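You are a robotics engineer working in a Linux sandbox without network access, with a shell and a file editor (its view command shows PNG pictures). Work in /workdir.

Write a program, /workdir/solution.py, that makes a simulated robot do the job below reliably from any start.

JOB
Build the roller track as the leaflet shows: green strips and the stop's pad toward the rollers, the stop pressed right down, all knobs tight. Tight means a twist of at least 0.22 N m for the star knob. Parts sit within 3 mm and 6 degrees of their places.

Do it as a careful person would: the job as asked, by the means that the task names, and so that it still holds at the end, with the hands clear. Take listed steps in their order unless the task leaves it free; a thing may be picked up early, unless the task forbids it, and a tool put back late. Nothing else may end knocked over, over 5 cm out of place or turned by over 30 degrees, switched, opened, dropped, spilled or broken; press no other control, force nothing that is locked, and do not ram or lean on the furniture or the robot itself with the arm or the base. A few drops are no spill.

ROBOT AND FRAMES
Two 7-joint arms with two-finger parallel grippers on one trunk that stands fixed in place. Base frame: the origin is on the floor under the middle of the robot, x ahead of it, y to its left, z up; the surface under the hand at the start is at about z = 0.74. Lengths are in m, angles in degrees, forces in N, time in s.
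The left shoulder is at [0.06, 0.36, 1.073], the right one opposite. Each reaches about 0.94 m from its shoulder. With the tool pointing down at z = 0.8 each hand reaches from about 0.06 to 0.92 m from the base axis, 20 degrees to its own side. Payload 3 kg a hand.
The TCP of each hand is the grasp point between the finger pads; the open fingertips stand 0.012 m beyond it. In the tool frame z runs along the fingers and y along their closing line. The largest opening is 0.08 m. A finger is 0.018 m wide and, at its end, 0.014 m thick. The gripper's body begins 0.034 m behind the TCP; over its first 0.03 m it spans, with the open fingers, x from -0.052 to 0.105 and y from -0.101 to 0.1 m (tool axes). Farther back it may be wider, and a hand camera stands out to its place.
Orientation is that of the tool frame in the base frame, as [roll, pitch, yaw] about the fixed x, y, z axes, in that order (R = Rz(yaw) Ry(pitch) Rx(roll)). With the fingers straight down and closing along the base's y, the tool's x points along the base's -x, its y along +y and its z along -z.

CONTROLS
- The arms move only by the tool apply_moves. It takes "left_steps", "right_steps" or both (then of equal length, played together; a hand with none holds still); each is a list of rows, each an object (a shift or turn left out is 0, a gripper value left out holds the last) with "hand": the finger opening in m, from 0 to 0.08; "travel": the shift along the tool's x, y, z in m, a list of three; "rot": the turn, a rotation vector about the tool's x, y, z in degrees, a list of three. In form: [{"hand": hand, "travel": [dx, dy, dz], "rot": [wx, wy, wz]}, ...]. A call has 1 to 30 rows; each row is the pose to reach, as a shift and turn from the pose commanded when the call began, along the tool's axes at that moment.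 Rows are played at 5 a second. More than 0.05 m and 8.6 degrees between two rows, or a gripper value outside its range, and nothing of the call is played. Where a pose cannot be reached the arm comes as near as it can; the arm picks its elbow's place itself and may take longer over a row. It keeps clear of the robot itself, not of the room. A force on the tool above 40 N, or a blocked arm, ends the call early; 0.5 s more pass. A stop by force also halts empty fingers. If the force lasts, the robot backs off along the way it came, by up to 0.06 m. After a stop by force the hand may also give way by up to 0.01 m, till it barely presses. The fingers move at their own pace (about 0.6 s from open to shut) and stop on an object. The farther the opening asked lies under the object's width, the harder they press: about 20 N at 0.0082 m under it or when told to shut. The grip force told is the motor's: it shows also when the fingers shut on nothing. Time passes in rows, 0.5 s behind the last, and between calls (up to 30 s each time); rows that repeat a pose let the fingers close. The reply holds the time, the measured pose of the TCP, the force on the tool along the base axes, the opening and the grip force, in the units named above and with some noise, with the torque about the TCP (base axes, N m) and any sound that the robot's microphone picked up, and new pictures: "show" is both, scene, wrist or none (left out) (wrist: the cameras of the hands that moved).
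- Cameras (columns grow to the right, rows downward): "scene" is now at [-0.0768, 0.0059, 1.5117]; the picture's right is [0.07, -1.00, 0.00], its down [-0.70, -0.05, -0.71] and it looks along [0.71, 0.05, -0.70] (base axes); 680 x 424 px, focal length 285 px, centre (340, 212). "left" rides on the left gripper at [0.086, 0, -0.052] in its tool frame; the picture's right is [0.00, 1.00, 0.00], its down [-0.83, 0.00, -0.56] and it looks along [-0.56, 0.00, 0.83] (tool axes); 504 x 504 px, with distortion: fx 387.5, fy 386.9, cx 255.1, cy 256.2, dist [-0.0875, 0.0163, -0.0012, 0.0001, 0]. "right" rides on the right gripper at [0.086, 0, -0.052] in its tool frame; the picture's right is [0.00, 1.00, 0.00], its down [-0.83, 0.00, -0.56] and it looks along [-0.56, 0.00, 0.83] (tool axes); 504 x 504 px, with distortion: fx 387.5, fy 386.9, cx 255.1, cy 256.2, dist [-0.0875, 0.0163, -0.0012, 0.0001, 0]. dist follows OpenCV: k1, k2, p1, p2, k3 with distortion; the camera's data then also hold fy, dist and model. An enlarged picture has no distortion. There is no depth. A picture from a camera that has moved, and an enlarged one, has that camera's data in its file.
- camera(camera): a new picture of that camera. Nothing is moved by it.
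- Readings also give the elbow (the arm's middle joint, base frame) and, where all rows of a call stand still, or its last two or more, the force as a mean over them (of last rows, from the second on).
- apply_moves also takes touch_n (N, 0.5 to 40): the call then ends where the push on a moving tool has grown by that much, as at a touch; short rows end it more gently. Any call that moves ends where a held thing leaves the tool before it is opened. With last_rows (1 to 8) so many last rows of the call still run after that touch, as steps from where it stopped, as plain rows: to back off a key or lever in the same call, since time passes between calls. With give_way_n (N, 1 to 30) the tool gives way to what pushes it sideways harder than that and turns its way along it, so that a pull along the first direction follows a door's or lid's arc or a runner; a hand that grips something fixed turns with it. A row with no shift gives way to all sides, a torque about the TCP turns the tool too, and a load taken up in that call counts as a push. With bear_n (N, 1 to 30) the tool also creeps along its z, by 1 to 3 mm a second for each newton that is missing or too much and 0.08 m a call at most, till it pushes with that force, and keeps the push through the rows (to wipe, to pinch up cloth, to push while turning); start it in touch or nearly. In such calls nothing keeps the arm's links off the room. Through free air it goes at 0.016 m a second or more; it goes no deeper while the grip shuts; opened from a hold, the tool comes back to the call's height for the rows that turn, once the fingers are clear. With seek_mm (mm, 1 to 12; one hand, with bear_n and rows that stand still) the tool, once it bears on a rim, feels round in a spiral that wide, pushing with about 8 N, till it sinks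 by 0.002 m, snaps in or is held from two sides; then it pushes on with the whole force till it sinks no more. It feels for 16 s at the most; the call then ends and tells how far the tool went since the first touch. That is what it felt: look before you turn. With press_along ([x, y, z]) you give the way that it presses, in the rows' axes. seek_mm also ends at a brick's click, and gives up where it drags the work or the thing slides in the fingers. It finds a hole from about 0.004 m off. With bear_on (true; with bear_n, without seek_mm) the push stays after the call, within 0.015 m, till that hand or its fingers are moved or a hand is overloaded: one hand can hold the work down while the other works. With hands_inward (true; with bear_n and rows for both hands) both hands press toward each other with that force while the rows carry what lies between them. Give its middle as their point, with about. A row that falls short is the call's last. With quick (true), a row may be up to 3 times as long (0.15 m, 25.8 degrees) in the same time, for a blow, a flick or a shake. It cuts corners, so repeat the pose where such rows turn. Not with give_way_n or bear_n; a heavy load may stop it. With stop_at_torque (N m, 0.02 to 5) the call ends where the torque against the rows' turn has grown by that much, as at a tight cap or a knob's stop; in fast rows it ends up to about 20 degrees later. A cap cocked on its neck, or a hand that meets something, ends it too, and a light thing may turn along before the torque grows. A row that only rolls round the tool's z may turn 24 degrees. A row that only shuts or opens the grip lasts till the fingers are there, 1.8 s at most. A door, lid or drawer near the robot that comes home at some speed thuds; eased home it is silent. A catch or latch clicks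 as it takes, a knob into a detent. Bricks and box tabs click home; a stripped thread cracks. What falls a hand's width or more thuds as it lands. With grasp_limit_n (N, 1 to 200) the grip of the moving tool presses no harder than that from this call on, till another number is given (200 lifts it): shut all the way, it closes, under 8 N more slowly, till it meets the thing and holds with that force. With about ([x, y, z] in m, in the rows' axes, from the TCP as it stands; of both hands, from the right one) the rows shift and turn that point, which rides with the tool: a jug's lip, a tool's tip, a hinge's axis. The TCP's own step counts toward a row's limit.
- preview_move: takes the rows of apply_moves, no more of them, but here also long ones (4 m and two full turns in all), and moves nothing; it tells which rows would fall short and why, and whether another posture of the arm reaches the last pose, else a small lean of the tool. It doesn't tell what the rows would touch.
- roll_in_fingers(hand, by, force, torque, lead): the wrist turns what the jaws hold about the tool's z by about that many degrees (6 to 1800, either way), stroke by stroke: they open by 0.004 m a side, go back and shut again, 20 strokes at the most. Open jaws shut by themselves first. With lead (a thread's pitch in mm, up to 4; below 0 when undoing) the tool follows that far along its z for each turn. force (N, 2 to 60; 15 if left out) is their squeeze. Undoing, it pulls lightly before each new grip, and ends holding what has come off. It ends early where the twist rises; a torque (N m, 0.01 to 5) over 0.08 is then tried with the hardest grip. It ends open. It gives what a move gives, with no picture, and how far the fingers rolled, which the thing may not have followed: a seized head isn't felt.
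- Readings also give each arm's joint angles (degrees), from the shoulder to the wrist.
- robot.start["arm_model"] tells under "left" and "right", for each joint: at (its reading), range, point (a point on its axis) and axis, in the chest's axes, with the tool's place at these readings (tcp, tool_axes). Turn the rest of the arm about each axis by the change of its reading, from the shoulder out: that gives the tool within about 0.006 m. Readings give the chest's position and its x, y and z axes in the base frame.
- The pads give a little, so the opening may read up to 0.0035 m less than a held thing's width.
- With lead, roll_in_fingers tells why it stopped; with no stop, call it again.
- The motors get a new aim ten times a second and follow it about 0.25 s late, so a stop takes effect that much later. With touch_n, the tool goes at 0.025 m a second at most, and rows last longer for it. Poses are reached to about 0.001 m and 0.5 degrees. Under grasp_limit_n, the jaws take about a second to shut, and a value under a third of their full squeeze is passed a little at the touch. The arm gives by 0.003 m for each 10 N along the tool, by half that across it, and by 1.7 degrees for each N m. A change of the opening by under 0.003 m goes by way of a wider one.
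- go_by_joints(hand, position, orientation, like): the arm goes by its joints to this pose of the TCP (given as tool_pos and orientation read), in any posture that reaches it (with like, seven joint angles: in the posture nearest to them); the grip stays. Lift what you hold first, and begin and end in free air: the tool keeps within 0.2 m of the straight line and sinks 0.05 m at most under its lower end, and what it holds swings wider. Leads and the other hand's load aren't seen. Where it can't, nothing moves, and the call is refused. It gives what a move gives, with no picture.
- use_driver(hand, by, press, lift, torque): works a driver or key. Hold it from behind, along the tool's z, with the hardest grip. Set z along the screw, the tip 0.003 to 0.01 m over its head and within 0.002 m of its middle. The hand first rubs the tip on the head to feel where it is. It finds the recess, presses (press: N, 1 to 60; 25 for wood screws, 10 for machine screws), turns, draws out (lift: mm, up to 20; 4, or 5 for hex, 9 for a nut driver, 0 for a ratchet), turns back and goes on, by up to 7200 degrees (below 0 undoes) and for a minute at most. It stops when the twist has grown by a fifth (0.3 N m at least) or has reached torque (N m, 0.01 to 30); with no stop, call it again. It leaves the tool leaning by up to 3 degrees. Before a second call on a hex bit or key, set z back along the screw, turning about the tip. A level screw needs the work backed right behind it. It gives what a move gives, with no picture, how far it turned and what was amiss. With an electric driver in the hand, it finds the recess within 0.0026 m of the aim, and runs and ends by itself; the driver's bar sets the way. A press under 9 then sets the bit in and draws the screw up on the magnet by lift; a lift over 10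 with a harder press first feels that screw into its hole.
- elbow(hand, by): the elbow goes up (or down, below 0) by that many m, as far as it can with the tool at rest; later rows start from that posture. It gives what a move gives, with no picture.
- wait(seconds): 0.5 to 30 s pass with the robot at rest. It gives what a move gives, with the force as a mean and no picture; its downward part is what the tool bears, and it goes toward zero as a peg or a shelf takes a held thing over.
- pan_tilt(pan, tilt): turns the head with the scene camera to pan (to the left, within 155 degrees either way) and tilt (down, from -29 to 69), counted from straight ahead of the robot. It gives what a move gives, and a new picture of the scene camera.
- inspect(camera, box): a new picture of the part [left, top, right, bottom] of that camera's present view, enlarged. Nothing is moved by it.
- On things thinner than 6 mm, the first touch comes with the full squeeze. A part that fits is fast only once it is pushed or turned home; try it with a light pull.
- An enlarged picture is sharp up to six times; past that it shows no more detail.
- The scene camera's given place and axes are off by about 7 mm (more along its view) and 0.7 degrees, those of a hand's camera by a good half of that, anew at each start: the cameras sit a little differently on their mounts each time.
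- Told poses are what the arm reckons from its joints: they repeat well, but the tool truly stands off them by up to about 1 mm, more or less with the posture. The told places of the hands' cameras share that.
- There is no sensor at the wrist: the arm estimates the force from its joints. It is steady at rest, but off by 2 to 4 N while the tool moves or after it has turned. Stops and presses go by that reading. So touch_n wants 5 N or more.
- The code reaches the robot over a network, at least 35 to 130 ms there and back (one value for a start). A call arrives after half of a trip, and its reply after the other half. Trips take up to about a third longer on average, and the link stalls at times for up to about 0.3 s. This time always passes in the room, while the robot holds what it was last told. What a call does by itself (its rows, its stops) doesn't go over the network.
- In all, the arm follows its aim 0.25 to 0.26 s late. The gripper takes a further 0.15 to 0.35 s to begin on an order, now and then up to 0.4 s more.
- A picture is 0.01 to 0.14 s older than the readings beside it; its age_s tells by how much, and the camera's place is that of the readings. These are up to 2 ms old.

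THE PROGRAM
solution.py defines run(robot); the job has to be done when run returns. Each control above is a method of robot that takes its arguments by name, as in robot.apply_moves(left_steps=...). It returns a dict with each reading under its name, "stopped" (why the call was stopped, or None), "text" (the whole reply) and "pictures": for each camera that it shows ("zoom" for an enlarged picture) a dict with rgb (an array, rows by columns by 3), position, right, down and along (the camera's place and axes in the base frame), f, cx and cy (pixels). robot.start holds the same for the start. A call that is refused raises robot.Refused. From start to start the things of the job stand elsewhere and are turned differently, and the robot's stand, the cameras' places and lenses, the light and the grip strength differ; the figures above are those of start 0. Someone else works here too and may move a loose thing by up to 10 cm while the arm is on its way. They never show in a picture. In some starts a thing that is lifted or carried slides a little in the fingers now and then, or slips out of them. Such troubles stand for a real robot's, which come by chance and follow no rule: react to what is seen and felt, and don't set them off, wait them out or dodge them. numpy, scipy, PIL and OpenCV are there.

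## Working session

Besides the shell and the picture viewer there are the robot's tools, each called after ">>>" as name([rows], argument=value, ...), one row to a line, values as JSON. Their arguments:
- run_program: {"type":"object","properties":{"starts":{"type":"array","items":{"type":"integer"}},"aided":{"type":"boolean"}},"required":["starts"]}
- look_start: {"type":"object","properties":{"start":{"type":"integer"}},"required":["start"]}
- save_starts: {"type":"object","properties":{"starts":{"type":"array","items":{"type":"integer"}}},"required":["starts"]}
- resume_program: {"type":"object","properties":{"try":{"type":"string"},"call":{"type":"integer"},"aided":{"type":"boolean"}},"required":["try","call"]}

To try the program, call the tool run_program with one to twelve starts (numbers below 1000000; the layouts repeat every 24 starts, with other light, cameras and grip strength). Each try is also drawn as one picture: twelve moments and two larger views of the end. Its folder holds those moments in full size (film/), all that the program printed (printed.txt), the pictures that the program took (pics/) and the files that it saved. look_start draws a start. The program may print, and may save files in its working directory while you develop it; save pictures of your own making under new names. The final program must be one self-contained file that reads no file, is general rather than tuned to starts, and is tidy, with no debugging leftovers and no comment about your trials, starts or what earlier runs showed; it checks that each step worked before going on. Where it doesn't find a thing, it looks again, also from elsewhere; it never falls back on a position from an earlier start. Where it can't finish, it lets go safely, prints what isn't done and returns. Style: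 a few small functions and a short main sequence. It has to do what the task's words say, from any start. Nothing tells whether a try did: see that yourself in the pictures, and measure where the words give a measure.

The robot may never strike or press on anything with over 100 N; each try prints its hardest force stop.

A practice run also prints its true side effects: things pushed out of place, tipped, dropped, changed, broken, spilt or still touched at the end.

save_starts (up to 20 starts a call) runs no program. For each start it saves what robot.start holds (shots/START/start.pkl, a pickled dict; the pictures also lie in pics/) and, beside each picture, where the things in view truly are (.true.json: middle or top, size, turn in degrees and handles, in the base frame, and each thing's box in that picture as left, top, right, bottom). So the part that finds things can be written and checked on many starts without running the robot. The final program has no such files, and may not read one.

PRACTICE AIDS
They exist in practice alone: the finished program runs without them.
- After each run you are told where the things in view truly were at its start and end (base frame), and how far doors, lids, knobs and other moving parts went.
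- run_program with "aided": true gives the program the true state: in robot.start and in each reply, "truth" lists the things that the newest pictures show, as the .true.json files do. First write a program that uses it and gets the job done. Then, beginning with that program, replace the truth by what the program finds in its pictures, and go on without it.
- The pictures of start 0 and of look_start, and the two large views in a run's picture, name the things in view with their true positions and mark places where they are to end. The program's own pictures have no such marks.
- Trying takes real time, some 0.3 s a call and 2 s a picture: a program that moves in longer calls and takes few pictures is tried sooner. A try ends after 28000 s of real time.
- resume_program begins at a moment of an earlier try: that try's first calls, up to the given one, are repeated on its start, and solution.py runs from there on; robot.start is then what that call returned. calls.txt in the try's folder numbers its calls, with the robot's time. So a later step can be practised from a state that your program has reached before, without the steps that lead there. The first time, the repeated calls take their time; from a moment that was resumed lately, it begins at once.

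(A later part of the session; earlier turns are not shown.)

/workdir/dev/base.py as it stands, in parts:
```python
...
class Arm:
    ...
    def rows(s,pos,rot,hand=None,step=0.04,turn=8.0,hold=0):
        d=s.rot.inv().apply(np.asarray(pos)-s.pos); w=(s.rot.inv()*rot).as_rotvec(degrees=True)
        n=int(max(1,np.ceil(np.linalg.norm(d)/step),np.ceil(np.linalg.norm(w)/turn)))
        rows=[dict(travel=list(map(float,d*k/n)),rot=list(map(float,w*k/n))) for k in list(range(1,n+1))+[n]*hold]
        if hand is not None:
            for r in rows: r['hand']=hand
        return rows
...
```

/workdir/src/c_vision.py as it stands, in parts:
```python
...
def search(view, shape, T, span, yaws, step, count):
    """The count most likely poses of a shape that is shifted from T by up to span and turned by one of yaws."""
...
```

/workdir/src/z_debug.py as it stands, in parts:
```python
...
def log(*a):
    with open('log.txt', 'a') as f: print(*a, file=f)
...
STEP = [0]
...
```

>>> run_program(starts=[25,26,29,31,34,35,37,39,40,43,45,47])

```text
start 25: the program ran to its end; ended at 1766 s after 995 calls; force stops 1, the hardest at 42 N; side effects: none; picture: runs/024_start25/film.png
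truly, at the start (base frame, m): steel roller middle [0.78, 0.354, 0.76], turned -95.0 degrees; steel roller middle [0.769, 0.238, 0.76], turned -95.0 degrees; steel roller middle [0.836, -0.239, 0.76], turned -98.0 degrees; steel roller middle [0.828, -0.297, 0.76], turned -98.0 degrees; brake roller middle [0.775, 0.296, 0.76], turned -95.0 degrees; steel roller middle [0.82, -0.354, 0.76], turned -98.0 degrees; guide rail middle [0.624, 0.258, 0.75], turned -84.0 degrees; guide rail middle [0.63, -0.208, 0.75], turned -98.0 degrees; star knob middle [0.586, -0.445, 0.751], turned -94.0 degrees; star knob middle [0.702, -0.36, 0.751], turned -100.0 degrees; star knob middle [0.697, -0.45, 0.751], turned -97.0 degrees; star knob middle [0.904, -0.47, 0.751], turned -72.0 degrees; end stop middle [0.817, 0.467, 0.766], turned -121.0 degrees; roller cradle middle [0.775, 0.296, 0.749], turned -95.0 degrees; roller cradle middle [0.828, -0.297, 0.749], turned -98.0 degrees
truly, at the end (base frame, m): steel roller middle [0.828, 0.152, 0.78], turned -90.0 degrees; steel roller middle [0.827, 0.096, 0.78], turned -90.0 degrees; steel roller middle [0.828, -0.128, 0.78], turned -90.0 degrees; steel roller middle [0.828, -0.016, 0.78], turned -90.0 degrees; brake roller middle [0.828, -0.072, 0.78], turned -90.0 degrees; steel roller middle [0.827, 0.039, 0.78], turned -90.0 degrees; guide rail middle [0.903, 0.012, 0.8], turned 90.0 degrees; guide rail middle [0.751, 0.012, 0.8], turned -90.0 degrees; star knob middle [0.906, 0.124, 0.823], turned -103.0 degrees; star knob middle [0.748, -0.1, 0.821], turned 19.0 degrees; star knob middle [0.748, 0.124, 0.821], turned -135.0 degrees; star knob middle [0.906, -0.1, 0.821], turned 111.0 degrees; end stop middle [0.827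, -0.174, 0.802], turned -90.0 degrees; roller cradle middle [0.775, 0.296, 0.749], turned -95.0 degrees; roller cradle middle [0.829, -0.296, 0.749], turned -98.0 degrees
fit_roller: stopped in row 7 (right hand): the held thing left the tool; the commanded pose is now the measured one
pass_stop: stopped in row 9 (left hand): the held thing left the tool; the commanded pose is now the measured one
fit_far_rail: the rail doesn't sit right
tighten_knob: the knob isn't down and tight
start_knob: stopped in row 4 (right hand): the held thing left the tool; the commanded pose is now the measured one
tighten_knob: stopped in row 14 (right hand): the force on the tool passed its limit at 42 N (the readings are from after the stop); the commanded pose is now the measured one
start_knob: the knob isn't seen where it should be
tighten_knob: the knob isn't down and tight
The roller track is built.

start 26: the program ran to its end; ended at 259 s after 142 calls; force stops 0; side effects: none; picture: runs/024_start26/film.png
truly, at the start (base frame, m): steel roller middle [0.728, 0.368, 0.76], turned -95.0 degrees; steel roller middle [0.718, 0.253, 0.76], turned -95.0 degrees; steel roller middle [0.723, -0.257, 0.76], turned -96.0 degrees; steel roller middle [0.716, -0.315, 0.76], turned -96.0 degrees; brake roller middle [0.723, 0.31, 0.76], turned -95.0 degrees; steel roller middle [0.71, -0.372, 0.76], turned -96.0 degrees; guide rail middle [0.574, 0.295, 0.75], turned -92.0 degrees; guide rail middle [0.552, -0.247, 0.75], turned -85.0 degrees; star knob middle [0.68, -0.506, 0.751], turned -100.0 degrees; star knob middle [0.716, -0.44, 0.751], turned -103.0 degrees; star knob middle [0.847, -0.33, 0.751], turned -60.0 degrees; star knob middle [0.91,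 -0.398, 0.751], turned -118.0 degrees; end stop middle [0.854, 0.484, 0.766], turned -105.0 degrees; roller cradle middle [0.716, -0.315, 0.749], turned -96.0 degrees; roller cradle middle [0.723, 0.31, 0.749], turned -95.0 degrees
truly, at the end (base frame, m): steel roller middle [0.828, 0.152, 0.78], turned -90.0 degrees; steel roller middle [0.826, 0.096, 0.78], turned -90.0 degrees; steel roller middle [0.828, -0.128, 0.78], turned -90.0 degrees; steel roller middle [0.827, -0.017, 0.78], turned -90.0 degrees; brake roller middle [0.827, -0.072, 0.78], turned -90.0 degrees; steel roller middle [0.827, 0.039, 0.78], turned -90.0 degrees; guide rail middle [0.574, 0.295, 0.75], turned -92.0 degrees; guide rail middle [0.552, -0.247, 0.75], turned -85.0 degrees; star knob middle [0.68, -0.506, 0.751], turned -100.0 degrees; star knob middle [0.716, -0.44, 0.751], turned -103.0 degrees; star knob middle [0.847, -0.33, 0.751], turned -60.0 degrees; star knob middle [0.91, -0.398, 0.751], turned -118.0 degrees; end stop middle [0.854, 0.484, 0.766], turned -105.0 degrees; roller cradle middle [0.718, -0.315, 0.749], turned -96.0 degrees; roller cradle middle [0.722, 0.312, 0.749], turned -95.0 degrees
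pass_stop: a pose is out of reach
Not done: pass_stop, fit_stop, press_stop, fit_near_rail, pass_far_rail, fit_far_rail, pass_knob, start_knob, tighten_knob

start 29: the program ran to its end; ended at 441 s after 238 calls; force stops 0; side effects: none; picture: runs/024_start29/film.png
truly, at the start (base frame, m): steel roller middle [0.755, 0.371, 0.76], turned -83.0 degrees; steel roller middle [0.77, 0.256, 0.76], turned -83.0 degrees; steel roller middle [0.767, -0.247, 0.76], turned -98.0 degrees; steel roller middle [0.759, -0.305, 0.76], turned -98.0 degrees; brake roller middle [0.762, 0.314, 0.76], turned -83.0 degrees; steel roller middle [0.75, -0.362, 0.76], turned -98.0 degrees; guide rail middle [0.573, 0.246, 0.75], turned -94.0 degrees; guide rail middle [0.586, -0.297, 0.75], turned -79.0 degrees; star knob middle [0.737, -0.516, 0.751], turned -82.0 degrees; star knob middle [0.714, -0.438, 0.751], turned -92.0 degrees; star knob middle [0.793, -0.451, 0.751], turned -78.0 degrees; star knob middle [0.878, -0.442, 0.751], turned -64.0 degrees; end stop middle [0.749, 0.455, 0.766], turned -98.0 degrees; roller cradle middle [0.759, -0.305, 0.749], turned -98.0 degrees
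truly, at the end (base frame, m): steel roller middle [0.827, 0.096, 0.78], turned -90.0 degrees; steel roller middle [0.828, 0.152, 0.78], turned -90.0 degrees; steel roller middle [0.827, -0.128, 0.78], turned -90.0 degrees; steel roller middle [0.827, -0.016, 0.78], turned -90.0 degrees; brake roller middle [0.828, -0.073, 0.78], turned -90.0 degrees; steel roller middle [0.826, 0.04, 0.78], turned -90.0 degrees; guide rail middle [0.596, 0.245, 0.754], turned -94.0 degrees; guide rail middle [0.75, 0.012, 0.8], turned -90.0 degrees; star knob middle [0.737, -0.516, 0.751], turned -82.0 degrees; star knob middle [0.714, -0.438, 0.751], turned -92.0 degrees; star knob middle [0.793, -0.451, 0.751], turned -78.0 degrees; star knob middle [0.878, -0.442, 0.751], turned -64.0 degrees; end stop middle [0.827, -0.174, 0.802], turned -90.0 degrees; roller cradle middle [0.76, -0.305, 0.749], turned -98.0 degrees; roller cradle middle [0.763, 0.312, 0.749], turned -82.0 degrees
pass_far_rail: stopped in row 8 (left hand): the held thing left the tool; the commanded pose is now the measured one
pass_far_rail: it found no way there; nothing moved
pass_far_rail: it found no way there; nothing moved
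pass_far_rail: it found no way there; nothing moved
Not done: pass_far_rail, fit_far_rail, pass_knob, start_knob, tighten_knob

start 31: the program ran to its end; ended at 317 s after 171 calls; force stops 1, the hardest at 40 N; side effects: none; picture: runs/024_start31/film.png
truly, at the start (base frame, m): steel roller middle [0.826, 0.338, 0.76], turned -92.0 degrees; steel roller middle [0.823, 0.222, 0.76], turned -92.0 degrees; steel roller middle [0.819, -0.257, 0.76], turned -74.0 degrees; steel roller middle [0.836, -0.313, 0.76], turned -74.0 degrees; brake roller middle [0.825, 0.28, 0.76], turned -92.0 degrees; steel roller middle [0.852, -0.369, 0.76], turned -74.0 degrees; guide rail middle [0.598, 0.239, 0.75], turned -105.0 degrees; guide rail middle [0.592, -0.342, 0.75], turned -98.0 degrees; star knob middle [0.669, -0.423, 0.751], turned -91.0 degrees; star knob middle [0.829, -0.507, 0.751], turned -114.0 degrees; star knob middle [0.788, -0.449, 0.751], turned -96.0 degrees; star knob middle [0.727, -0.465, 0.751], turned -113.0 degrees; end stop middle [0.721, 0.465, 0.766], turned -129.0 degrees; roller cradle middle [0.825, 0.28, 0.749], turned -92.0 degrees; roller cradle middle [0.836, -0.313, 0.749], turned -74.0 degrees
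truly, at the end (base frame, m): steel roller middle [0.827, 0.152, 0.78], turned -90.0 degrees; steel roller middle [0.828, 0.096, 0.78], turned -90.0 degrees; steel roller middle [0.827, -0.016, 0.78], turned -90.0 degrees; steel roller middle [0.826, 0.04, 0.78], turned -90.0 degrees; brake roller middle [0.828, -0.072, 0.78], turned -90.0 degrees; steel roller middle [0.828, -0.128, 0.78], turned -90.0 degrees; guide rail middle [0.598, 0.239, 0.75], turned -105.0 degrees; guide rail middle [0.592, -0.342, 0.75], turned -98.0 degrees; star knob middle [0.669, -0.423, 0.751], turned -91.0 degrees; star knob middle [0.829, -0.507, 0.751], turned -114.0 degrees; star knob middle [0.788, -0.449, 0.751], turned -96.0 degrees; star knob middle [0.727, -0.465, 0.751], turned -113.0 degrees; end stop middle [0.694, 0.493, 0.766], turned -116.0 degrees; roller cradle middle [0.837, -0.316, 0.749], turned -75.0 degrees; roller cradle middle [0.825, 0.278, 0.749], turned -92.0 degrees
pass_stop: a pose is out of reach
pass_stop: a pose is out of reach
Not done: pass_stop, fit_stop, press_stop, fit_near_rail, pass_far_rail, fit_far_rail, pass_knob, start_knob, tighten_knob

start 34: the program ran to its end; ended at 549 s after 300 calls; force stops 0; side effects: none; picture: runs/024_start34/film.png
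truly, at the start (base frame, m): steel roller middle [0.736, 0.354, 0.76], turned -88.0 degrees; steel roller middle [0.74, 0.238, 0.76], turned -88.0 degrees; steel roller middle [0.791, -0.268, 0.76], turned -78.0 degrees; steel roller middle [0.803, -0.324, 0.76], turned -78.0 degrees; brake roller middle [0.738, 0.296, 0.76], turned -88.0 degrees; steel roller middle [0.815, -0.381, 0.76], turned -78.0 degrees; guide rail middle [0.622, 0.186, 0.75], turned -90.0 degrees; guide rail middle [0.596, -0.178, 0.75], turned -100.0 degrees; star knob middle [0.571, -0.393, 0.751], turned -99.0 degrees; star knob middle [0.712, -0.472, 0.751], turned -59.0 degrees; star knob middle [0.784, -0.495, 0.751], turned -112.0 degrees; star knob middle [0.867, -0.484, 0.751], turned -55.0 degrees; end stop middle [0.673, 0.433, 0.766], turned -96.0 degrees; roller cradle middle [0.738, 0.296, 0.749], turned -88.0 degrees; roller cradle middle [0.803, -0.324, 0.749], turned -78.0 degrees
truly, at the end (base frame, m): steel roller middle [0.827, 0.096, 0.78], turned -90.0 degrees; steel roller middle [0.828, 0.152, 0.78], turned -90.0 degrees; steel roller middle [0.827, -0.016, 0.78], turned -90.0 degrees; steel roller middle [0.827, 0.04, 0.78], turned -90.0 degrees; brake roller middle [0.828, -0.072, 0.78], turned -90.0 degrees; steel roller middle [0.829, -0.128, 0.78], turned -90.0 degrees; guide rail middle [0.903, 0.012, 0.8], turned 90.0 degrees; guide rail middle [0.751, 0.012, 0.8], turned -90.0 degrees; star knob middle [0.606, -0.053, 0.751], turned -100.0 degrees; star knob middle [0.712, -0.472, 0.751], turned -59.0 degrees; star knob middle [0.784, -0.495, 0.751], turned -112.0 degrees; star knob middle [0.867, -0.484, 0.751], turned -55.0 degrees; end stop middle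 [0.827, -0.174, 0.802], turned -90.0 degrees; roller cradle middle [0.739, 0.292, 0.749], turned -88.0 degrees; roller cradle middle [0.803, -0.322, 0.749], turned -78.0 degrees
start_knob: the knob isn't seen where it should be
start_knob: it found no way there; nothing moved
start_knob: it found no way there; nothing moved
start_knob: it found no way there; nothing moved
Not done: start_knob, tighten_knob, pass_knob

start 35: the program ran to its end; ended at 258 s after 142 calls; force stops 0; side effects: none; picture: runs/024_start35/film.png
truly, at the start (base frame, m): steel roller middle [0.758, 0.348, 0.76], turned -68.0 degrees; steel roller middle [0.801, 0.24, 0.76], turned -68.0 degrees; steel roller middle [0.837, -0.237, 0.76], turned -93.0 degrees; steel roller middle [0.833, -0.295, 0.76], turned -93.0 degrees; brake roller middle [0.779, 0.294, 0.76], turned -68.0 degrees; steel roller middle [0.83, -0.353, 0.76], turned -93.0 degrees; guide rail middle [0.563, 0.192, 0.75], turned -90.0 degrees; guide rail middle [0.583, -0.236, 0.75], turned -105.0 degrees; star knob middle [0.66, -0.431, 0.751], turned -88.0 degrees; star knob middle [0.687, -0.338, 0.751], turned -127.0 degrees; star knob middle [0.721, -0.47, 0.751], turned -116.0 degrees; star knob middle [0.797, -0.433, 0.751], turned -66.0 degrees; end stop middle [0.848, 0.473, 0.766], turned -65.0 degrees; roller cradle middle [0.779, 0.294, 0.749], turned -68.0 degrees
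truly, at the end (base frame, m): steel roller middle [0.827, 0.096, 0.78], turned -90.0 degrees; steel roller middle [0.827, 0.152, 0.78], turned -90.0 degrees; steel roller middle [0.827, -0.016, 0.78], turned -90.0 degrees; steel roller middle [0.827, -0.128, 0.78], turned -90.0 degrees; brake roller middle [0.828, -0.072, 0.78], turned -90.0 degrees; steel roller middle [0.826, 0.04, 0.78], turned -90.0 degrees; guide rail middle [0.563, 0.192, 0.75], turned -90.0 degrees; guide rail middle [0.583, -0.236, 0.75], turned -105.0 degrees; star knob middle [0.66, -0.431, 0.751], turned -88.0 degrees; star knob middle [0.687, -0.338, 0.751], turned -127.0 degrees; star knob middle [0.721, -0.47, 0.751], turned -116.0 degrees; star knob middle [0.797, -0.433, 0.751], turned -66.0 degrees; end stop middle [0.848, 0.473, 0.766], turned -65.0 degrees; roller cradle middle [0.779, 0.294, 0.749], turned -69.0 degrees; roller cradle middle [0.833, -0.296, 0.749], turned -93.0 degrees
pass_stop: a pose is out of reach
Not done: pass_stop, fit_stop, press_stop, fit_near_rail, pass_far_rail, fit_far_rail, pass_knob, start_knob, tighten_knob

start 37: the program ran to its end; ended at 457 s after 258 calls; force stops 0; side effects: none; picture: runs/024_start37/film.png
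truly, at the start (base frame, m): steel roller middle [0.83, 0.347, 0.76], turned -98.0 degrees; steel roller middle [0.815, 0.232, 0.76], turned -98.0 degrees; steel roller middle [0.807, -0.245, 0.76], turned -89.0 degrees; steel roller middle [0.808, -0.303, 0.76], turned -89.0 degrees; brake roller middle [0.823, 0.289, 0.76], turned -98.0 degrees; steel roller middle [0.809, -0.361, 0.76], turned -89.0 degrees; guide rail middle [0.665, 0.17, 0.75], turned -95.0 degrees; guide rail middle [0.595, -0.246, 0.75], turned -76.0 degrees; star knob middle [0.64, -0.474, 0.751], turned -78.0 degrees; star knob middle [0.695, -0.332, 0.751], turned -79.0 degrees; star knob middle [0.7, -0.453, 0.751], turned -87.0 degrees; star knob middle [0.878, -0.458, 0.751], turned -94.0 degrees; end stop middle [0.64, 0.385, 0.766], turned -120.0 degrees; roller cradle middle [0.823, 0.289, 0.749], turned -98.0 degrees
truly, at the end (base frame, m): steel roller middle [0.827, 0.152, 0.78], turned -90.0 degrees; steel roller middle [0.827, 0.096, 0.78], turned -90.0 degrees; steel roller middle [0.826, 0.039, 0.78], turned -90.0 degrees; steel roller middle [0.827, -0.016, 0.78], turned -90.0 degrees; brake roller middle [0.826, -0.072, 0.78], turned -90.0 degrees; steel roller middle [0.827, -0.128, 0.78], turned -90.0 degrees; guide rail middle [0.665, 0.17, 0.75], turned -95.0 degrees; guide rail middle [0.751, 0.011, 0.8], turned -90.0 degrees; star knob middle [0.64, -0.474, 0.751], turned -78.0 degrees; star knob middle [0.695, -0.332, 0.751], turned -79.0 degrees; star knob middle [0.7, -0.453, 0.751], turned -87.0 degrees; star knob middle [0.878, -0.458, 0.751], turned -94.0 degrees; end stop middle [0.827, -0.174, 0.802], turned -90.0 degrees; roller cradle middle [0.81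, -0.306, 0.749], turned -88.0 degrees; roller cradle middle [0.823, 0.289, 0.749], turned -98.0 degrees
fit_roller: stopped in row 8 (right hand): the held thing left the tool; the commanded pose is now the measured one
pass_far_rail: the fingers don't get round the rail
pass_far_rail: the fingers don't get round the rail
pass_far_rail: the fingers don't get round the rail
pass_far_rail: the fingers don't get round the rail
Not done: pass_far_rail, fit_far_rail, pass_knob, start_knob, tighten_knob

start 39: the program ran to its end; ended at 791 s after 493 calls; force stops 3, the hardest at 41 N; side effects: none; picture: runs/024_start39/film.png
truly, at the start (base frame, m): steel roller middle [0.786, 0.357, 0.76], turned -89.0 degrees; steel roller middle [0.788, 0.241, 0.76], turned -89.0 degrees; steel roller middle [0.778, -0.254, 0.76], turned -99.0 degrees; steel roller middle [0.769, -0.311, 0.76], turned -99.0 degrees; brake roller middle [0.787, 0.299, 0.76], turned -89.0 degrees; steel roller middle [0.759, -0.369, 0.76], turned -99.0 degrees; guide rail middle [0.652, 0.247, 0.75], turned -93.0 degrees; guide rail middle [0.559, -0.24, 0.75], turned -91.0 degrees; star knob middle [0.646, -0.473, 0.751], turned -70.0 degrees; star knob middle [0.815, -0.5, 0.751], turned -93.0 degrees; star knob middle [0.902, -0.372, 0.751], turned -55.0 degrees; star knob middle [0.752, -0.486, 0.751], turned -100.0 degrees; end stop middle [0.802, 0.476, 0.766], turned -98.0 degrees; roller cradle middle [0.769, -0.311, 0.749], turned -99.0 degrees; roller cradle middle [0.787, 0.299, 0.749], turned -89.0 degrees
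truly, at the end (base frame, m): steel roller middle [0.829, 0.096, 0.78], turned -90.0 degrees; steel roller middle [0.828, 0.151, 0.78], turned -90.0 degrees; steel roller middle [0.826, -0.128, 0.78], turned -90.0 degrees; steel roller middle [0.827, -0.016, 0.78], turned -90.0 degrees; brake roller middle [0.827, -0.072, 0.78], turned -90.0 degrees; steel roller middle [0.827, 0.04, 0.78], turned -90.0 degrees; guide rail middle [0.904, 0.012, 0.8], turned 90.0 degrees; guide rail middle [0.751, 0.012, 0.8], turned -90.0 degrees; star knob middle [0.906, 0.124, 0.824], turned 115.0 degrees; star knob middle [0.815, -0.5, 0.751], turned -93.0 degrees; star knob middle [0.902, -0.372, 0.751], turned -55.0 degrees; star knob middle [0.752, -0.486, 0.751], turned -100.0 degrees; end stop middle [0.827, -0.174, 0.802], turned -90.0 degrees; roller cradle middle [0.769, -0.314, 0.749], turned -99.0 degrees; roller cradle middle [0.787, 0.3, 0.749], turned -90.0 degrees
tighten_knob: stopped in row 3 (left hand): the force on the tool passed its limit at 41 N (the readings are from after the stop); the commanded pose is now the measured one
tighten_knob: the knob isn't down and tight
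tighten_knob: stopped in row 1 (left hand): the force on the tool passed its limit at 40 N (the readings are from after the stop); the commanded pose is now the measured one
tighten_knob: stopped in row 1 (left hand): the force on the tool passed its limit at 40 N (the readings are from after the stop); the commanded pose is now the measured one
Not done: tighten_knob, pass_knob, start_knob

start 40: the program ran to its end; ended at 923 s after 514 calls; force stops 4, the hardest at 42 N; side effects: none; picture: runs/024_start40/film.png
truly, at the start (base frame, m): steel roller middle [0.753, 0.361, 0.76], turned -72.0 degrees; steel roller middle [0.788, 0.25, 0.76], turned -72.0 degrees; steel roller middle [0.82, -0.259, 0.76], turned -88.0 degrees; steel roller middle [0.822, -0.317, 0.76], turned -88.0 degrees; brake roller middle [0.77, 0.306, 0.76], turned -72.0 degrees; steel roller middle [0.824, -0.375, 0.76], turned -88.0 degrees; guide rail middle [0.576, 0.266, 0.75], turned -86.0 degrees; guide rail middle [0.644, -0.235, 0.75], turned -64.0 degrees; star knob middle [0.668, -0.423, 0.751], turned -75.0 degrees; star knob middle [0.78, -0.507, 0.751], turned -96.0 degrees; star knob middle [0.781, -0.445, 0.751], turned -69.0 degrees; star knob middle [0.892, -0.491, 0.751], turned -56.0 degrees; end stop middle [0.772, 0.452, 0.766], turned -79.0 degrees; roller cradle middle [0.77, 0.306, 0.749], turned -72.0 degrees
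truly, at the end (base frame, m): steel roller middle [0.827, 0.096, 0.78], turned -90.0 degrees; steel roller middle [0.827, 0.152, 0.78], turned -90.0 degrees; steel roller middle [0.828, 0.04, 0.78], turned -90.0 degrees; steel roller middle [0.827, -0.128, 0.78], turned -90.0 degrees; brake roller middle [0.827, -0.072, 0.78], turned -90.0 degrees; steel roller middle [0.826, -0.016, 0.78], turned -90.0 degrees; guide rail middle [0.903, 0.012, 0.8], turned 90.0 degrees; guide rail middle [0.751, 0.012, 0.8], turned -90.0 degrees; star knob middle [0.906, 0.124, 0.824], turned 42.0 degrees; star knob middle [0.748, 0.124, 0.822], turned 106.0 degrees; star knob middle [0.781, -0.445, 0.751], turned -69.0 degrees; star knob middle [0.892, -0.491, 0.751], turned -56.0 degrees; end stop middle [0.827, -0.174, 0.802], turned -90.0 degrees; roller cradle middle [0.77, 0.308, 0.749], turned -73.0 degrees; roller cradle middle [0.823, -0.32, 0.749], turned -88.0 degrees
tighten_knob: stopped in row 17 (left hand): the force on the tool passed its limit at 41 N (the readings are from after the stop); the commanded pose is now the measured one
tighten_knob: stopped in row 12 (left hand): the force on the tool passed its limit at 42 N (the readings are from after the stop); the commanded pose is now the measured one
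tighten_knob: stopped in row 15 (left hand): the force on the tool passed its limit at 41 N (the readings are from after the stop); the commanded pose is now the measured one
tighten_knob: stopped in row 12 (left hand): the force on the tool passed its limit at 42 N (the readings are from after the stop); the commanded pose is now the measured one
Not done: tighten_knob, start_knob

start 43: the program ran to its end; ended at 1135 s after 635 calls; force stops 4, the hardest at 42 N; side effects: none; picture: runs/024_start43/film.png
truly, at the start (base frame, m): steel roller middle [0.854, 0.341, 0.76], turned -92.0 degrees; steel roller middle [0.85, 0.225, 0.76], turned -92.0 degrees; steel roller middle [0.751, -0.243, 0.76], turned -88.0 degrees; steel roller middle [0.753, -0.301, 0.76], turned -88.0 degrees; brake roller middle [0.852, 0.283, 0.76], turned -92.0 degrees; steel roller middle [0.755, -0.358, 0.76], turned -88.0 degrees; guide rail middle [0.65, 0.257, 0.75], turned -115.0 degrees; guide rail middle [0.59, -0.2, 0.75], turned -94.0 degrees; star knob middle [0.64, -0.399, 0.751], turned -73.0 degrees; star knob middle [0.819, -0.503, 0.751], turned -90.0 degrees; star knob middle [0.767, -0.442, 0.751], turned -121.0 degrees; star knob middle [0.892, -0.373, 0.751], turned -96.0 degrees; end stop middle [0.775, 0.484, 0.766], turned -115.0 degrees; roller cradle middle [0.753, -0.301, 0.749], turned -88.0 degrees
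truly, at the end (base frame, m): steel roller middle [0.828, 0.152, 0.78], turned -90.0 degrees; steel roller middle [0.827, 0.096, 0.78], turned -90.0 degrees; steel roller middle [0.827, 0.04, 0.78], turned -90.0 degrees; steel roller middle [0.827, -0.128, 0.78], turned -90.0 degrees; brake roller middle [0.827, -0.072, 0.78], turned -90.0 degrees; steel roller middle [0.827, -0.016, 0.78], turned -90.0 degrees; guide rail middle [0.903, 0.012, 0.8], turned 90.0 degrees; guide rail middle [0.751, 0.012, 0.8], turned -90.0 degrees; star knob middle [0.906, 0.124, 0.821], turned -111.0 degrees; star knob middle [0.819, -0.503, 0.751], turned -90.0 degrees; star knob middle [0.748, 0.124, 0.821], turned -156.0 degrees; star knob middle [0.892, -0.373, 0.751], turned -96.0 degrees; end stop middle [0.827, -0.174, 0.802], turned -90.0 degrees; roller cradle middle [0.754, -0.302, 0.749], turned -88.0 degrees; roller cradle middle [0.852, 0.284, 0.749], turned -93.0 degrees
start_knob: the knob isn't seen where it should be
tighten_knob: stopped in row 11 (left hand): the force on the tool passed its limit at 42 N (the readings are from after the stop); the commanded pose is now the measured one
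tighten_knob: stopped in row 15 (left hand): the force on the tool passed its limit at 41 N (the readings are from after the stop); the commanded pose is now the measured one
start_knob: stopped in row 3 (right hand): the force on the tool passed its limit at 40 N (the readings are from after the stop); the commanded pose is now the measured one
Not done: start_knob, tighten_knob

start 45: the program ran to its end; ended at 1052 s after 613 calls; force stops 3, the hardest at 40 N; side effects: none; picture: runs/024_start45/film.png
truly, at the start (base frame, m): steel roller middle [0.826, 0.362, 0.76], turned -85.0 degrees; steel roller middle [0.836, 0.246, 0.76], turned -85.0 degrees; steel roller middle [0.761, -0.268, 0.76], turned -94.0 degrees; steel roller middle [0.757, -0.326, 0.76], turned -94.0 degrees; brake roller middle [0.831, 0.304, 0.76], turned -85.0 degrees; steel roller middle [0.752, -0.384, 0.76], turned -94.0 degrees; guide rail middle [0.598, 0.162, 0.75], turned -85.0 degrees; guide rail middle [0.608, -0.324, 0.75], turned -91.0 degrees; star knob middle [0.542, -0.401, 0.751], turned -86.0 degrees; star knob middle [0.71, -0.481, 0.751], turned -113.0 degrees; star knob middle [0.782, -0.46, 0.751], turned -67.0 degrees; star knob middle [0.897, -0.337, 0.751], turned -57.0 degrees; end stop middle [0.626, 0.372, 0.766], turned -83.0 degrees; roller cradle middle [0.831, 0.304, 0.749], turned -85.0 degrees; roller cradle middle [0.757, -0.326, 0.749], turned -94.0 degrees
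truly, at the end (base frame, m): steel roller middle [0.827, 0.096, 0.78], turned -90.0 degrees; steel roller middle [0.827, 0.152, 0.78], turned -90.0 degrees; steel roller middle [0.828, -0.128, 0.78], turned -90.0 degrees; steel roller middle [0.827, -0.016, 0.78], turned -90.0 degrees; brake roller middle [0.828, -0.072, 0.78], turned -90.0 degrees; steel roller middle [0.826, 0.04, 0.78], turned -90.0 degrees; guide rail middle [0.904, 0.012, 0.8], turned 90.0 degrees; guide rail middle [0.751, 0.012, 0.8], turned -90.0 degrees; star knob middle [0.906, 0.124, 0.821], turned -121.0 degrees; star knob middle [0.748, 0.124, 0.824], turned 63.0 degrees; star knob middle [0.782, -0.46, 0.751], turned -67.0 degrees; star knob middle [0.897, -0.337, 0.751], turned -57.0 degrees; end stop middle [0.827, -0.174, 0.802], turned -90.0 degrees; roller cradle middle [0.757, -0.33, 0.749], turned -94.0 degrees; roller cradle middle [0.831, 0.304, 0.749], turned -85.0 degrees
tighten_knob: the knob isn't down and tight
tighten_knob: stopped in row 1 (left hand): the force on the tool passed its limit at 40 N (the readings are from after the stop); the commanded pose is now the measured one
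tighten_knob: stopped in row 13 (left hand): the force on the tool passed its limit at 40 N (the readings are from after the stop); the commanded pose is now the measured one
start_knob: stopped in row 3 (right hand): the force on the tool passed its limit at 40 N (the readings are from after the stop); the commanded pose is now the measured one
Not done: start_knob, tighten_knob

start 47: the program ran to its end; ended at 247 s after 146 calls; force stops 0; side effects: none; picture: runs/024_start47/film.png
truly, at the start (base frame, m): steel roller middle [0.842, 0.346, 0.76], turned -96.0 degrees; steel roller middle [0.83, 0.23, 0.76], turned -96.0 degrees; steel roller middle [0.854, -0.248, 0.76], turned -92.0 degrees; steel roller middle [0.852, -0.306, 0.76], turned -92.0 degrees; brake roller middle [0.836, 0.288, 0.76], turned -96.0 degrees; steel roller middle [0.851, -0.364, 0.76], turned -92.0 degrees; guide rail middle [0.662, 0.193, 0.75], turned -107.0 degrees; guide rail middle [0.613, -0.258, 0.75], turned -104.0 degrees; star knob middle [0.736, -0.515, 0.751], turned -126.0 degrees; star knob middle [0.722, -0.454, 0.751], turned -119.0 degrees; star knob middle [0.661, -0.467, 0.751], turned -56.0 degrees; star knob middle [0.89, -0.487, 0.751], turned -72.0 degrees; end stop middle [0.822, 0.458, 0.766], turned -59.0 degrees; roller cradle middle [0.852, -0.306, 0.749], turned -92.0 degrees; roller cradle middle [0.836, 0.288, 0.749], turned -96.0 degrees
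truly, at the end (base frame, m): steel roller middle [0.828, 0.152, 0.78], turned -90.0 degrees; steel roller middle [0.827, 0.096, 0.78], turned -90.0 degrees; steel roller middle [0.827, -0.128, 0.78], turned -90.0 degrees; steel roller middle [0.827, -0.016, 0.78], turned -90.0 degrees; brake roller middle [0.827, -0.073, 0.78], turned -90.0 degrees; steel roller middle [0.828, 0.04, 0.78], turned -90.0 degrees; guide rail middle [0.662, 0.193, 0.75], turned -107.0 degrees; guide rail middle [0.613, -0.258, 0.75], turned -104.0 degrees; star knob middle [0.736, -0.515, 0.751], turned -126.0 degrees; star knob middle [0.722, -0.454, 0.751], turned -119.0 degrees; star knob middle [0.661, -0.467, 0.751], turned -56.0 degrees; star knob middle [0.89, -0.487, 0.751], turned -72.0 degrees; end stop middle [0.822, 0.458, 0.766], turned -59.0 degrees; roller cradle middle [0.852, -0.308, 0.749], turned -91.0 degrees; roller cradle middle [0.837, 0.287, 0.749], turned -95.0 degrees
pass_stop: a pose is out of reach
Not done: pass_stop, fit_stop, press_stop, fit_near_rail, pass_far_rail, fit_far_rail, pass_knob, start_knob, tighten_knob
```

```bash
cd /workdir; grep -n 'TROUBLE' runs/024_start40/log.txt | cut -c1-60; n=$(grep 'STEP 16' runs/024_start40/log.txt | awk '{print $6}'); dev/lbQ 024_start40 $((n-4)) $((n+24)) | cut -c1-150; echo; n=$(grep 'STEP 19' runs/024_start40/log.txt | awk '{print $6}'); dev/lbQ 024_start40 $((n-4)) $((n+22)) | cut -c1-150
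```

```text
483:TROUBLE 467 stopped in row 17 (left hand): the force on 
501:TROUBLE 484 stopped in row 12 (left hand): the force on 
515:TROUBLE 497 stopped in row 15 (left hand): the force on 
529:TROUBLE 510 stopped in row 12 (left hand): the force on 
  m 0275_l KNOB n38 d [-0.7 -0.3 0.1] [-1.1 4.8 -0.9] at [77.8 112.6 77.6] [-0.8 4.7 9] q 0.35 F[-0.1 -0.7 -0.4]0.56
 #276 l 480.3 [79.6 111.9 95.1] -40.1 34.8 F [-0.7 2.4 2.6] M [-0.10 -0.07 -0.08] w 33.1 26 q [-2 76 33 49 -20 30 -207]
 #277 l 481.8 [79.3 110.1 93.6] -40.1 34.7 F [-0.4 -0.2 1.7] M [0.03 -0.01 -0.14] w 46 0.2 q [-2 77 33 49 -20 30 -207]
 #278 l 483.7 [79.2 111.3 90.3] 6.1 35 F [1.2 1.2 2.2] M [-0.13 0.35 -0.29] w 46 0.1 q [18 71 -3 51 -23 28 -138]
  see_knob 0279_l KNOB n4 d [-0.1 0.5 -0.2] [-0.1 0 25] at [78.9 112.5 76.8] [-0.1 0 25] q 0.50
STEP 16 tighten_knob left call 279 05:05:14
  see_knob 0280_l KNOB n12 d [-0.4 -0.1 3.3] [0 0 25.2] at [78.6 111.9 77.3] [0 0 25.2] q 0.46
 #281 l 486.5 [79.3 112 89.3] -39.9 35 F [-0.2 -1.2 1.6] M [-0.06 -0.01 0.03] w 33.1 25.7 q [-2 77 32 50 -19 29 -207]
 #282 l 487.7 [79.3 111.9 89.3] -40 35 F [-1.2 0.8 1.3] M [-0.14 -0.09 0.09] w 46 0.2 q [-2 77 33 50 -19 29 -207]
 #283 l 489.5 [79.2 112.2 90.1] 5.9 35 F [0.7 0.7 1.2] M [-0.07 0.04 -0.05] w 46 0 q [18 71 -4 51 -22 27 -139]
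  see_knob 0284_l KNOB n10 d [-0.2 0 -0.3] [0 0 -1.6] at [78.8 112 77] [0 0 -22.4] q 0.47
 #285 l 492.3 [79.5 112.1 89.1] -39.8 35.1 F [3.1 -2.9 -0.1] M [0.08 -0.24 -0.06] w 31.9 26.2 q [-3 77 34 50 -21 28 -206]
 #286 l 493.9 [79.5 112.1 89.1] -39.8 35.1 F [-1.4 0.2 0.2] M [0.03 -0.28 -0.04] w 46 0 q [-3 77 34 50 -21 29 -206]
 #287 l 495.9 [79 111.7 89.4] 5.8 35 F [-0.2 1.3 -2] M [-0.26 -0.10 -0.24] w 46 0 q [17 71 -2 51 -24 27 -139]
  see_knob 0288_l KNOB n2 d [-0.1 0 0.2] [0 0 -0.9] at [78.9 112 77.2] [0 0 -69.3] q 0.50
 #289 l 498.6 [79.5 112.5 88.9] -40.2 34.8 F [1.3 -2.2 1.5] M [0.22 -0.21 0.18] w 32.9 26.3 q [-3 77 35 49 -22 30 -206]
 #290 l 500.1 [78.1 111.9 88.9] -40.2 34.8 F [-0.9 -1.4 0.1] M [0.28 -0.11 0.15] w 45.9 0 q [-3 77 35 50 -22 29 -206]
 #291 l 501.9 [79.6 113 89.2] 5.9 34.8 F [-2.7 -2.8 1.3] M [0.31 -0.22 0.25] w 45.9 0 q [17 72 -1 50 -26 28 -138]
  see_knob 0292_l KNOB n2 d [-0.4 -0.3 0] [0.1 0 0.4] at [78.6 111.7 77.1] [0.1 0 -114.8] q 0.51
 #293 l 504.5 [79.6 112 89.2] -40.2 34.9 F [2.6 0 0.6] M [-0.25 0.27 -0.43] w 33.3 25.6 q [-3 78 35 49 -24 30 -206]
 #294 l 505.7 [79.7 112.4 89.2] -40.3 34.9 F [1 1.9 -0.5] M [-0.17 0.00 -0.33] w 46.4 0.1 q [-3 78 35 49 -24 30 -206]
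 #295 l 507.6 [79.1 111.6 89.3] 6 34.9 F [3.4 1 0.4] M [-0.10 0.31 -0.20] w 46.4 0.1 q [18 72 -3 50 -23 28 -139]
  see_knob 0296_l KNOB n2 d [0 0.1 -0.2] [0 0 -0.4] at [79 112.1 76.9] [0 0 -161.2] q 0.51
 #297 l 510.2 [79.4 112.2 89.2] -39.8 35.1 F [2.8 -0.3 -0.5] M [-0.06 -0.33 0.22] w 32.7 26 q [-3 77 34 50 -22 29 -205]
 #298 l 511.8 [79.4 112 89.2] -39.8 35 F [-2.6 -0.3 -0.8] M [-0.01 -0.36 0.18] w 46.6 0.1 q [-3 77 34 50 -22 29 -205]
 #299 l 513.9 [78.1 111.8 89] 6 35.2 F [-0.6 -0.4 0.4] M [0.00 -0.10 0.14] w 46.6 0 q [17 71 -2 51 -25 27 -138]
  see_knob 0300_l KNOB n8 d [0 0 -0.3] [0 0 -0.3] at [79 112 76.6] [0 0 152.5] q 0.47
 #301 l 516.5 [78.7 112.9 88.3] -40.1 35 F [1.1 3.5 1.3] M [-0.08 -0.10 0.00] w 32.3 25.8 q [-4 77 35 50 -24 29 -206]
 #302 l 518.1 [78.7 112.7 88.1] -40 35 F [-1.7 0.2 0.9] M [-0.01 -0.12 0.11] w 46.4 0.2 q [-4 78 35 50 -23 29 -206]
 #303 l 519.9 [78.8 111.5 90.6] 6 35.2 F [1.1 0.8 -2.6] M [-0.07 -0.08 -0.06] w 46.4 0.1 q [17 71 -1 51 -27 28 -137]

  m 0449_l KNOB n30 d [-0.4 0.4 -1.2] [1.1 3.1 -1.4] at [-79.2 112.3 76.5] [0.6 3 -13.8] q 0.40 F[1.6 -0.9 1.4]0.47
 #450 l 758.1 [-77.5 110.8 94.1] -5.2 0.4 F [-0.9 -3.9 -5.8] M [0.48 0.29 -0.32] w 31.9 25 q [11 49 10 81 -10 52 -161]
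 #451 l 759.3 [-77.8 110.9 93.1] -4.7 0.4 F [-2 -3.4 -8.4] M [0.51 0.09 -0.39] w 45.9 0 q [11 49 10 81 -10 52 -160]
 #452 l 763.8 [-78.2 112.7 88.8] 144.9 0.4 F [0.7 -1.8 -2.1] M [0.16 0.06 -0.14] w 45.9 0.1 q [31 50 -16 81 16 52 -25]
  see_knob 0453_l KNOB n2 d [0.1 -0.2 0.3] [0 0 13.1] at [-78.9 111.8 77.3] [0 0 13.1] q 0.50
STEP 19 tighten_knob left call 453 05:10:44
  see_knob 0454_l KNOB n6 d [0.2 -0.1 3.3] [0 0 13.2] at [-78.8 111.9 77.3] [0 0 13.2] q 0.49
 #455 l 769 [-76.3 111.2 88.5] -5.4 0.4 F [6.7 -5.8 -6.2] M [0.48 0.10 -0.10] w 32.7 25.9 q [12 50 10 81 -10 51 -161]
 #456 l 770.6 [-76.3 111.2 88.5] -5.5 0.5 F [-1.4 -2.4 -6.5] M [0.34 0.19 -0.11] w 45.7 0 q [12 50 10 80 -10 51 -161]
 #457 l 775 [-80.8 113.2 89.5] 145.6 0.1 F [1 1.2 1] M [-0.06 0.16 -0.07] w 45.7 0 q [31 49 -16 82 16 51 -24]
  see_knob 0458_l KNOB n2 d [0.2 -0.2 -0.4] [0 0 -1] at [-78.8 111.8 76.9] [0.1 0 -137.9] q 0.54
 #459 l 780.1 [-77.1 111.2 89.3] -4.8 0.5 F [13.9 -8.9 -6.9] M [0.45 0.04 -0.21] w 32.1 26.1 q [10 49 11 81 -11 50 -160]
 #460 l 781.7 [-77 111.1 89.4] -4.9 0.5 F [-1.8 -2.5 -6.8] M [0.48 0.07 -0.20] w 46 0 q [10 49 11 81 -11 50 -160]
 #461 l 786.1 [-83.7 114.3 88.7] 145.4 0.4 F [-0.9 -1 -1.6] M [0.10 -0.12 0.04] w 46 0.1 q [31 49 -15 83 14 51 -23]
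  see_knob 0462_l KNOB n2 d [0.2 -0.1 -0.2] [0 -0.1 12.2] at [-78.8 111.9 76.7] [-0.1 0 84.4] q 0.51
 #463 l 791.3 [-79.7 111.3 88.8] -4.6 0.9 F [19 -8.3 -4] M [0.35 0.49 -0.13] w 32.1 25.4 q [10 49 12 83 -12 49 -159]
 #464 l 793.2 [-79.7 111.2 88.8] -4.6 0.8 F [0.6 -0.1 -3.9] M [0.26 0.29 -0.17] w 46 0.1 q [10 49 12 82 -12 49 -159]
 #465 l 797.6 [-82.7 115.3 88.7] 144.9 0.2 F [0.1 1.2 -1.6] M [-0.20 -0.15 0.15] w 46 0.2 q [30 49 -14 83 14 50 -24]
  see_knob 0466_l KNOB n8 d [0.3 -0.2 -0.9] [0 -0.1 -23.8] at [-78.7 111.8 75.8] [0.1 -0.1 -89.5] q 0.48
 #467 l 802.2 [-72.7 114.2 89.2] 29.6 0.8 F [4.3 -3.4 -3.3] M [0.31 0.25 -0.32] w 31.9 26 q [14 49 6 80 -6 50 -128] stopped in row 17 (left hand): the
TROUBLE 467 stopped in row 17 (left hand): the force on the tool passed its limit at 41 N (the readings are from after the stop); the c
 #468 l 803.6 [-72.8 114.8 89.8] 29.6 0.8 F [-1.7 -1.9 -3.6] M [0.39 0.10 -0.26] w 42 0 q [14 49 6 80 -6 50 -128]
 #469 l 805.2 [-72.9 114.5 150.3] 29.7 0.8 F [-1.6 -2.6 -3.3] M [0.50 0.11 -0.37] w 42 0.2 q [14 44 6 80 -6 56 -128]
 #470 l 810 [-79.2 112.5 89] 145.1 0.1 F [-1.7 -0.5 2.1] M [0.08 -0.16 -0.09] w 46 0.1 q [28 49 -12 82 12 50 -22]
  see_knob 0471_l KNOB n2 d [0.3 -0.1 1.6] [0 0 33.5] at [-78.7 111.9 75.6] [0 0 33.5] q 0.52
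 #472 l 815.3 [-75.6 111.2 88.5] -5.1 0.2 F [12 -4.1 -6.4] M [0.21 0.31 -0.12] w 33 26.2 q [8 50 14 80 -14 51 -159]
 #473 l 817.6 [-75.6 111.1 88.5] -5.2 0.2 F [0.6 -2.4 -6.2] M [0.41 0.35 -0.11] w 46 0.1 q [8 50 14 80 -14 51 -159]
 #474 l 822 [-82.3 113.4 89.3] 145.4 0.1 F [-0.8 1.1 -0.6] M [-0.10 -0.06 0.00] w 46 0.1 q [28 49 -12 82 12 50 -22]
  see_knob 0475_l KNOB n2 d [0.5 -0.1 -0.6] [0 0 2.7] at [-78.5 111.9 75] [0 0 -113.8] q 0.53
```

```bash
cd /workdir && cat > dev/kn <<'E'
#!/usr/bin/env python3
# knob summary: kn RUN STEP [last n]
import sys,re,glob,numpy as np
on=False; rows=[]; prev=None; mv=None
for l in open(glob.glob(f'/workdir/runs/{sys.argv[1]}')[0]+'/log.txt'):
    if l.startswith('STEP'): on=l.split()[1]==sys.argv[2]
    if not on: continue
    if l.startswith('TROUBLE'): rows.append('\n'+l[:50]+'\n')
    m=re.search(r'#(\d+).*yaw (\S+) .* F \[(.*?)\] M \[(.*?)\] w (\S+)',l)
    if m and float(m[5])<36: mv=f"#{m[1]} F{np.linalg.norm([float(x) for x in m[3].split()]):.0f} M{m[4].split()[2]}"+('T' if 'TWIST' in l else '')
    m=re.search(r'see_knob.* at \[(.*?)\] \[(.*?)\] q (\S+)',l)
    if m:
        y=float(m[2].split()[2]); d=None if prev is None else (prev-y+5)%60-5; prev=y
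        rows.append(f"{mv} z{m[1].split()[2]} d{d if d is None else round(d)} q{m[3][1:]} |"); mv=None
print(len(rows),*rows[-int(sys.argv[3]) if len(sys.argv)>3 else 0:])
E
chmod +x dev/kn; for s in 40 25 39 45 43; do echo "== $s"; dev/kn 024_start$s 16 18; done
```

```text
== 40
35 #345 F10 M-0.14 z74.7 d48 q.57 | #349 F10 M-0.08 z74.6 d48 q.46 | #353 F10 M0.03 z74.3 d48 q.47 | #357 F12 M0.03 z73.9 d49 q.47 | #361 F10 M-0.11 z73.8 d50 q.54 | #365 F13 M0.19 z74.0 d45 q.50 | #369 F10 M0.10 z73.8 d48 q.48 | #373 F7 M0.11 z73.9 d49 q.51 | #377 F13 M0.06 z73.5 d38 q.46 | #381 F13 M0.12 z73.6 d31 q.53 | #385 F14 M-0.03 z73.1 d22 q.44 | #389 F13 M0.12 z73.3 d22 q.51 | #393 F14 M0.10 z73.3 d22 q.48 | #397 F16 M0.04 z73.3 d6 q.47 | #401 F16 M-0.03 z73.2 d-1 q.44 | #405 F16 M0.04 z73.2 d6 q.42 | #409 F15 M0.01 z73.1 d-4 q.49 | #413 F18 M0.15 z73.1 d2 q.48 |
== 25
40 #425 F1 M-0.05 z74.7 d46 q.55 | #429 F4 M0.07 z74.4 d48 q.51 | #433 F2 M0.25 z74.0 d46 q.48 | #437 F5 M-0.02 z74.4 d48 q.48 | #441 F5 M0.20 z74.2 d48 q.52 | #445 F4 M-0.06 z73.7 d46 q.45 | #449 F6 M0.01 z73.3 d48 q.56 | #453 F6 M-0.04 z73.3 d49 q.56 | #457 F9 M0.11 z73.1 d47 q.49 | #461 F9 M-0.06 z73.4 d48 q.48 | #465 F9 M-0.02 z73.4 d50 q.43 | #469 F11 M0.22 z72.9 d42 q.55 | #473 F12 M0.13 z72.8 d36 q.54 | #477 F13 M0.06 z72.5 d28 q.55 | #481 F19 M0.09 z72.6 d10 q.49 | #485 F16 M0.00 z72.6 d25 q.46 | #489 F18 M0.10 z71.7 d0 q.45 | #493 F20 M0.13 z72.2 d1 q.45 |
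== 39
52 None z74.5 d1 q.47 | #428 F3 M-0.04 z74.4 d48 q.50 | #432 F7 M-0.12 z73.9 d46 q.48 | #436 F5 M-0.19 z73.9 d47 q.47 | #440 F10 M-0.15 z74.3 d25 q.44 | #444 F15 M0.11 z72.8 d10 q.31 | #448 F23 M-0.12 z73.0 d1 q.33 | #452 F24 M-0.22 z73.3 d2 q.36 | 
TROUBLE 456 stopped in row 1 (left hand): the forc
 None z73.7 d4 q.48 | #461 F6 M0.16 z73.0 d45 q.38 | #465 F9 M-0.23 z73.3 d47 q.45 | #469 F6 M-0.29 z73.8 d47 q.43 | #473 F11 M-0.15 z73.0 d17 q.32 | #477 F19 M-0.17 z72.9 d22 q.37 | #481 F20 M-0.35 z72.8 d-1 q.37 | #485 F19 M-0.18 z73.4 d-1 q.35 | 
TROUBLE 489 stopped in row 1 (left hand): the forc

== 45
58 #447 F2 M0.00 z71.7 d47 q.51 | #451 F4 M-0.03 z71.6 d45 q.54 | #455 F4 M-0.27 z71.0 d45 q.56 | #459 F3 M-0.04 z71.3 d46 q.47 | #463 F3 M-0.02 z71.1 d48 q.53 | #467 F3 M-0.04 z71.0 d45 q.57 | #471 F3 M-0.07 z70.7 d45 q.53 | #475 F5 M-0.02 z70.9 d46 q.54 | #479 F6 M0.01 z70.6 d48 q.52 | #483 F6 M0.15 z70.6 d46 q.50 | #487 F7 M0.05 z70.5 d49 q.46 | #491 F7 M-0.09 z70.1 d21 q.45 | #495 F12 M-0.01 z70.4 d2 q.45 | #499 F13 M0.15 z69.5 d0 q.45 | 
TROUBLE 503 stopped in row 1 (left hand): the forc
 None z70.2 d1 q.52 | #508 F4 M0.12 z70.2 d0 q.55 | #512 F5 M0.44 z70.3 d0 q.54 |
== 43
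49 #425 F3 M-0.17 z72.5 d47 q.53 | #429 F4 M-0.23 z72.4 d47 q.55 | #433 F4 M-0.09 z72.1 d47 q.56 | #437 F1 M0.01 z71.9 d47 q.59 | #441 F4 M-0.03 z71.5 d48 q.63 | #445 F4 M-0.20 z71.6 d45 q.59 | #449 F7 M-0.22 z71.5 d47 q.54 | #453 F3 M-0.10 z71.4 d49 q.54 | #457 F2 M0.09 z71.1 d44 q.65 | #461 F2 M0.03 z70.9 d46 q.56 | #465 F3 M0.07 z70.9 d47 q.63 | #469 F2 M0.03 z70.8 d47 q.56 | #473 F4 M-0.07 z70.5 d47 q.61 | #477 F2 M-0.08 z70.2 d46 q.61 | #481 F4 M0.10 z70.0 d49 q.51 | #485 F2 M0.48 z70.1 d37 q.60 | #489 F4 M0.33 z70.4 d1 q.53 | #493 F3 M-0.05 z69.9 d1 q.61 |
```

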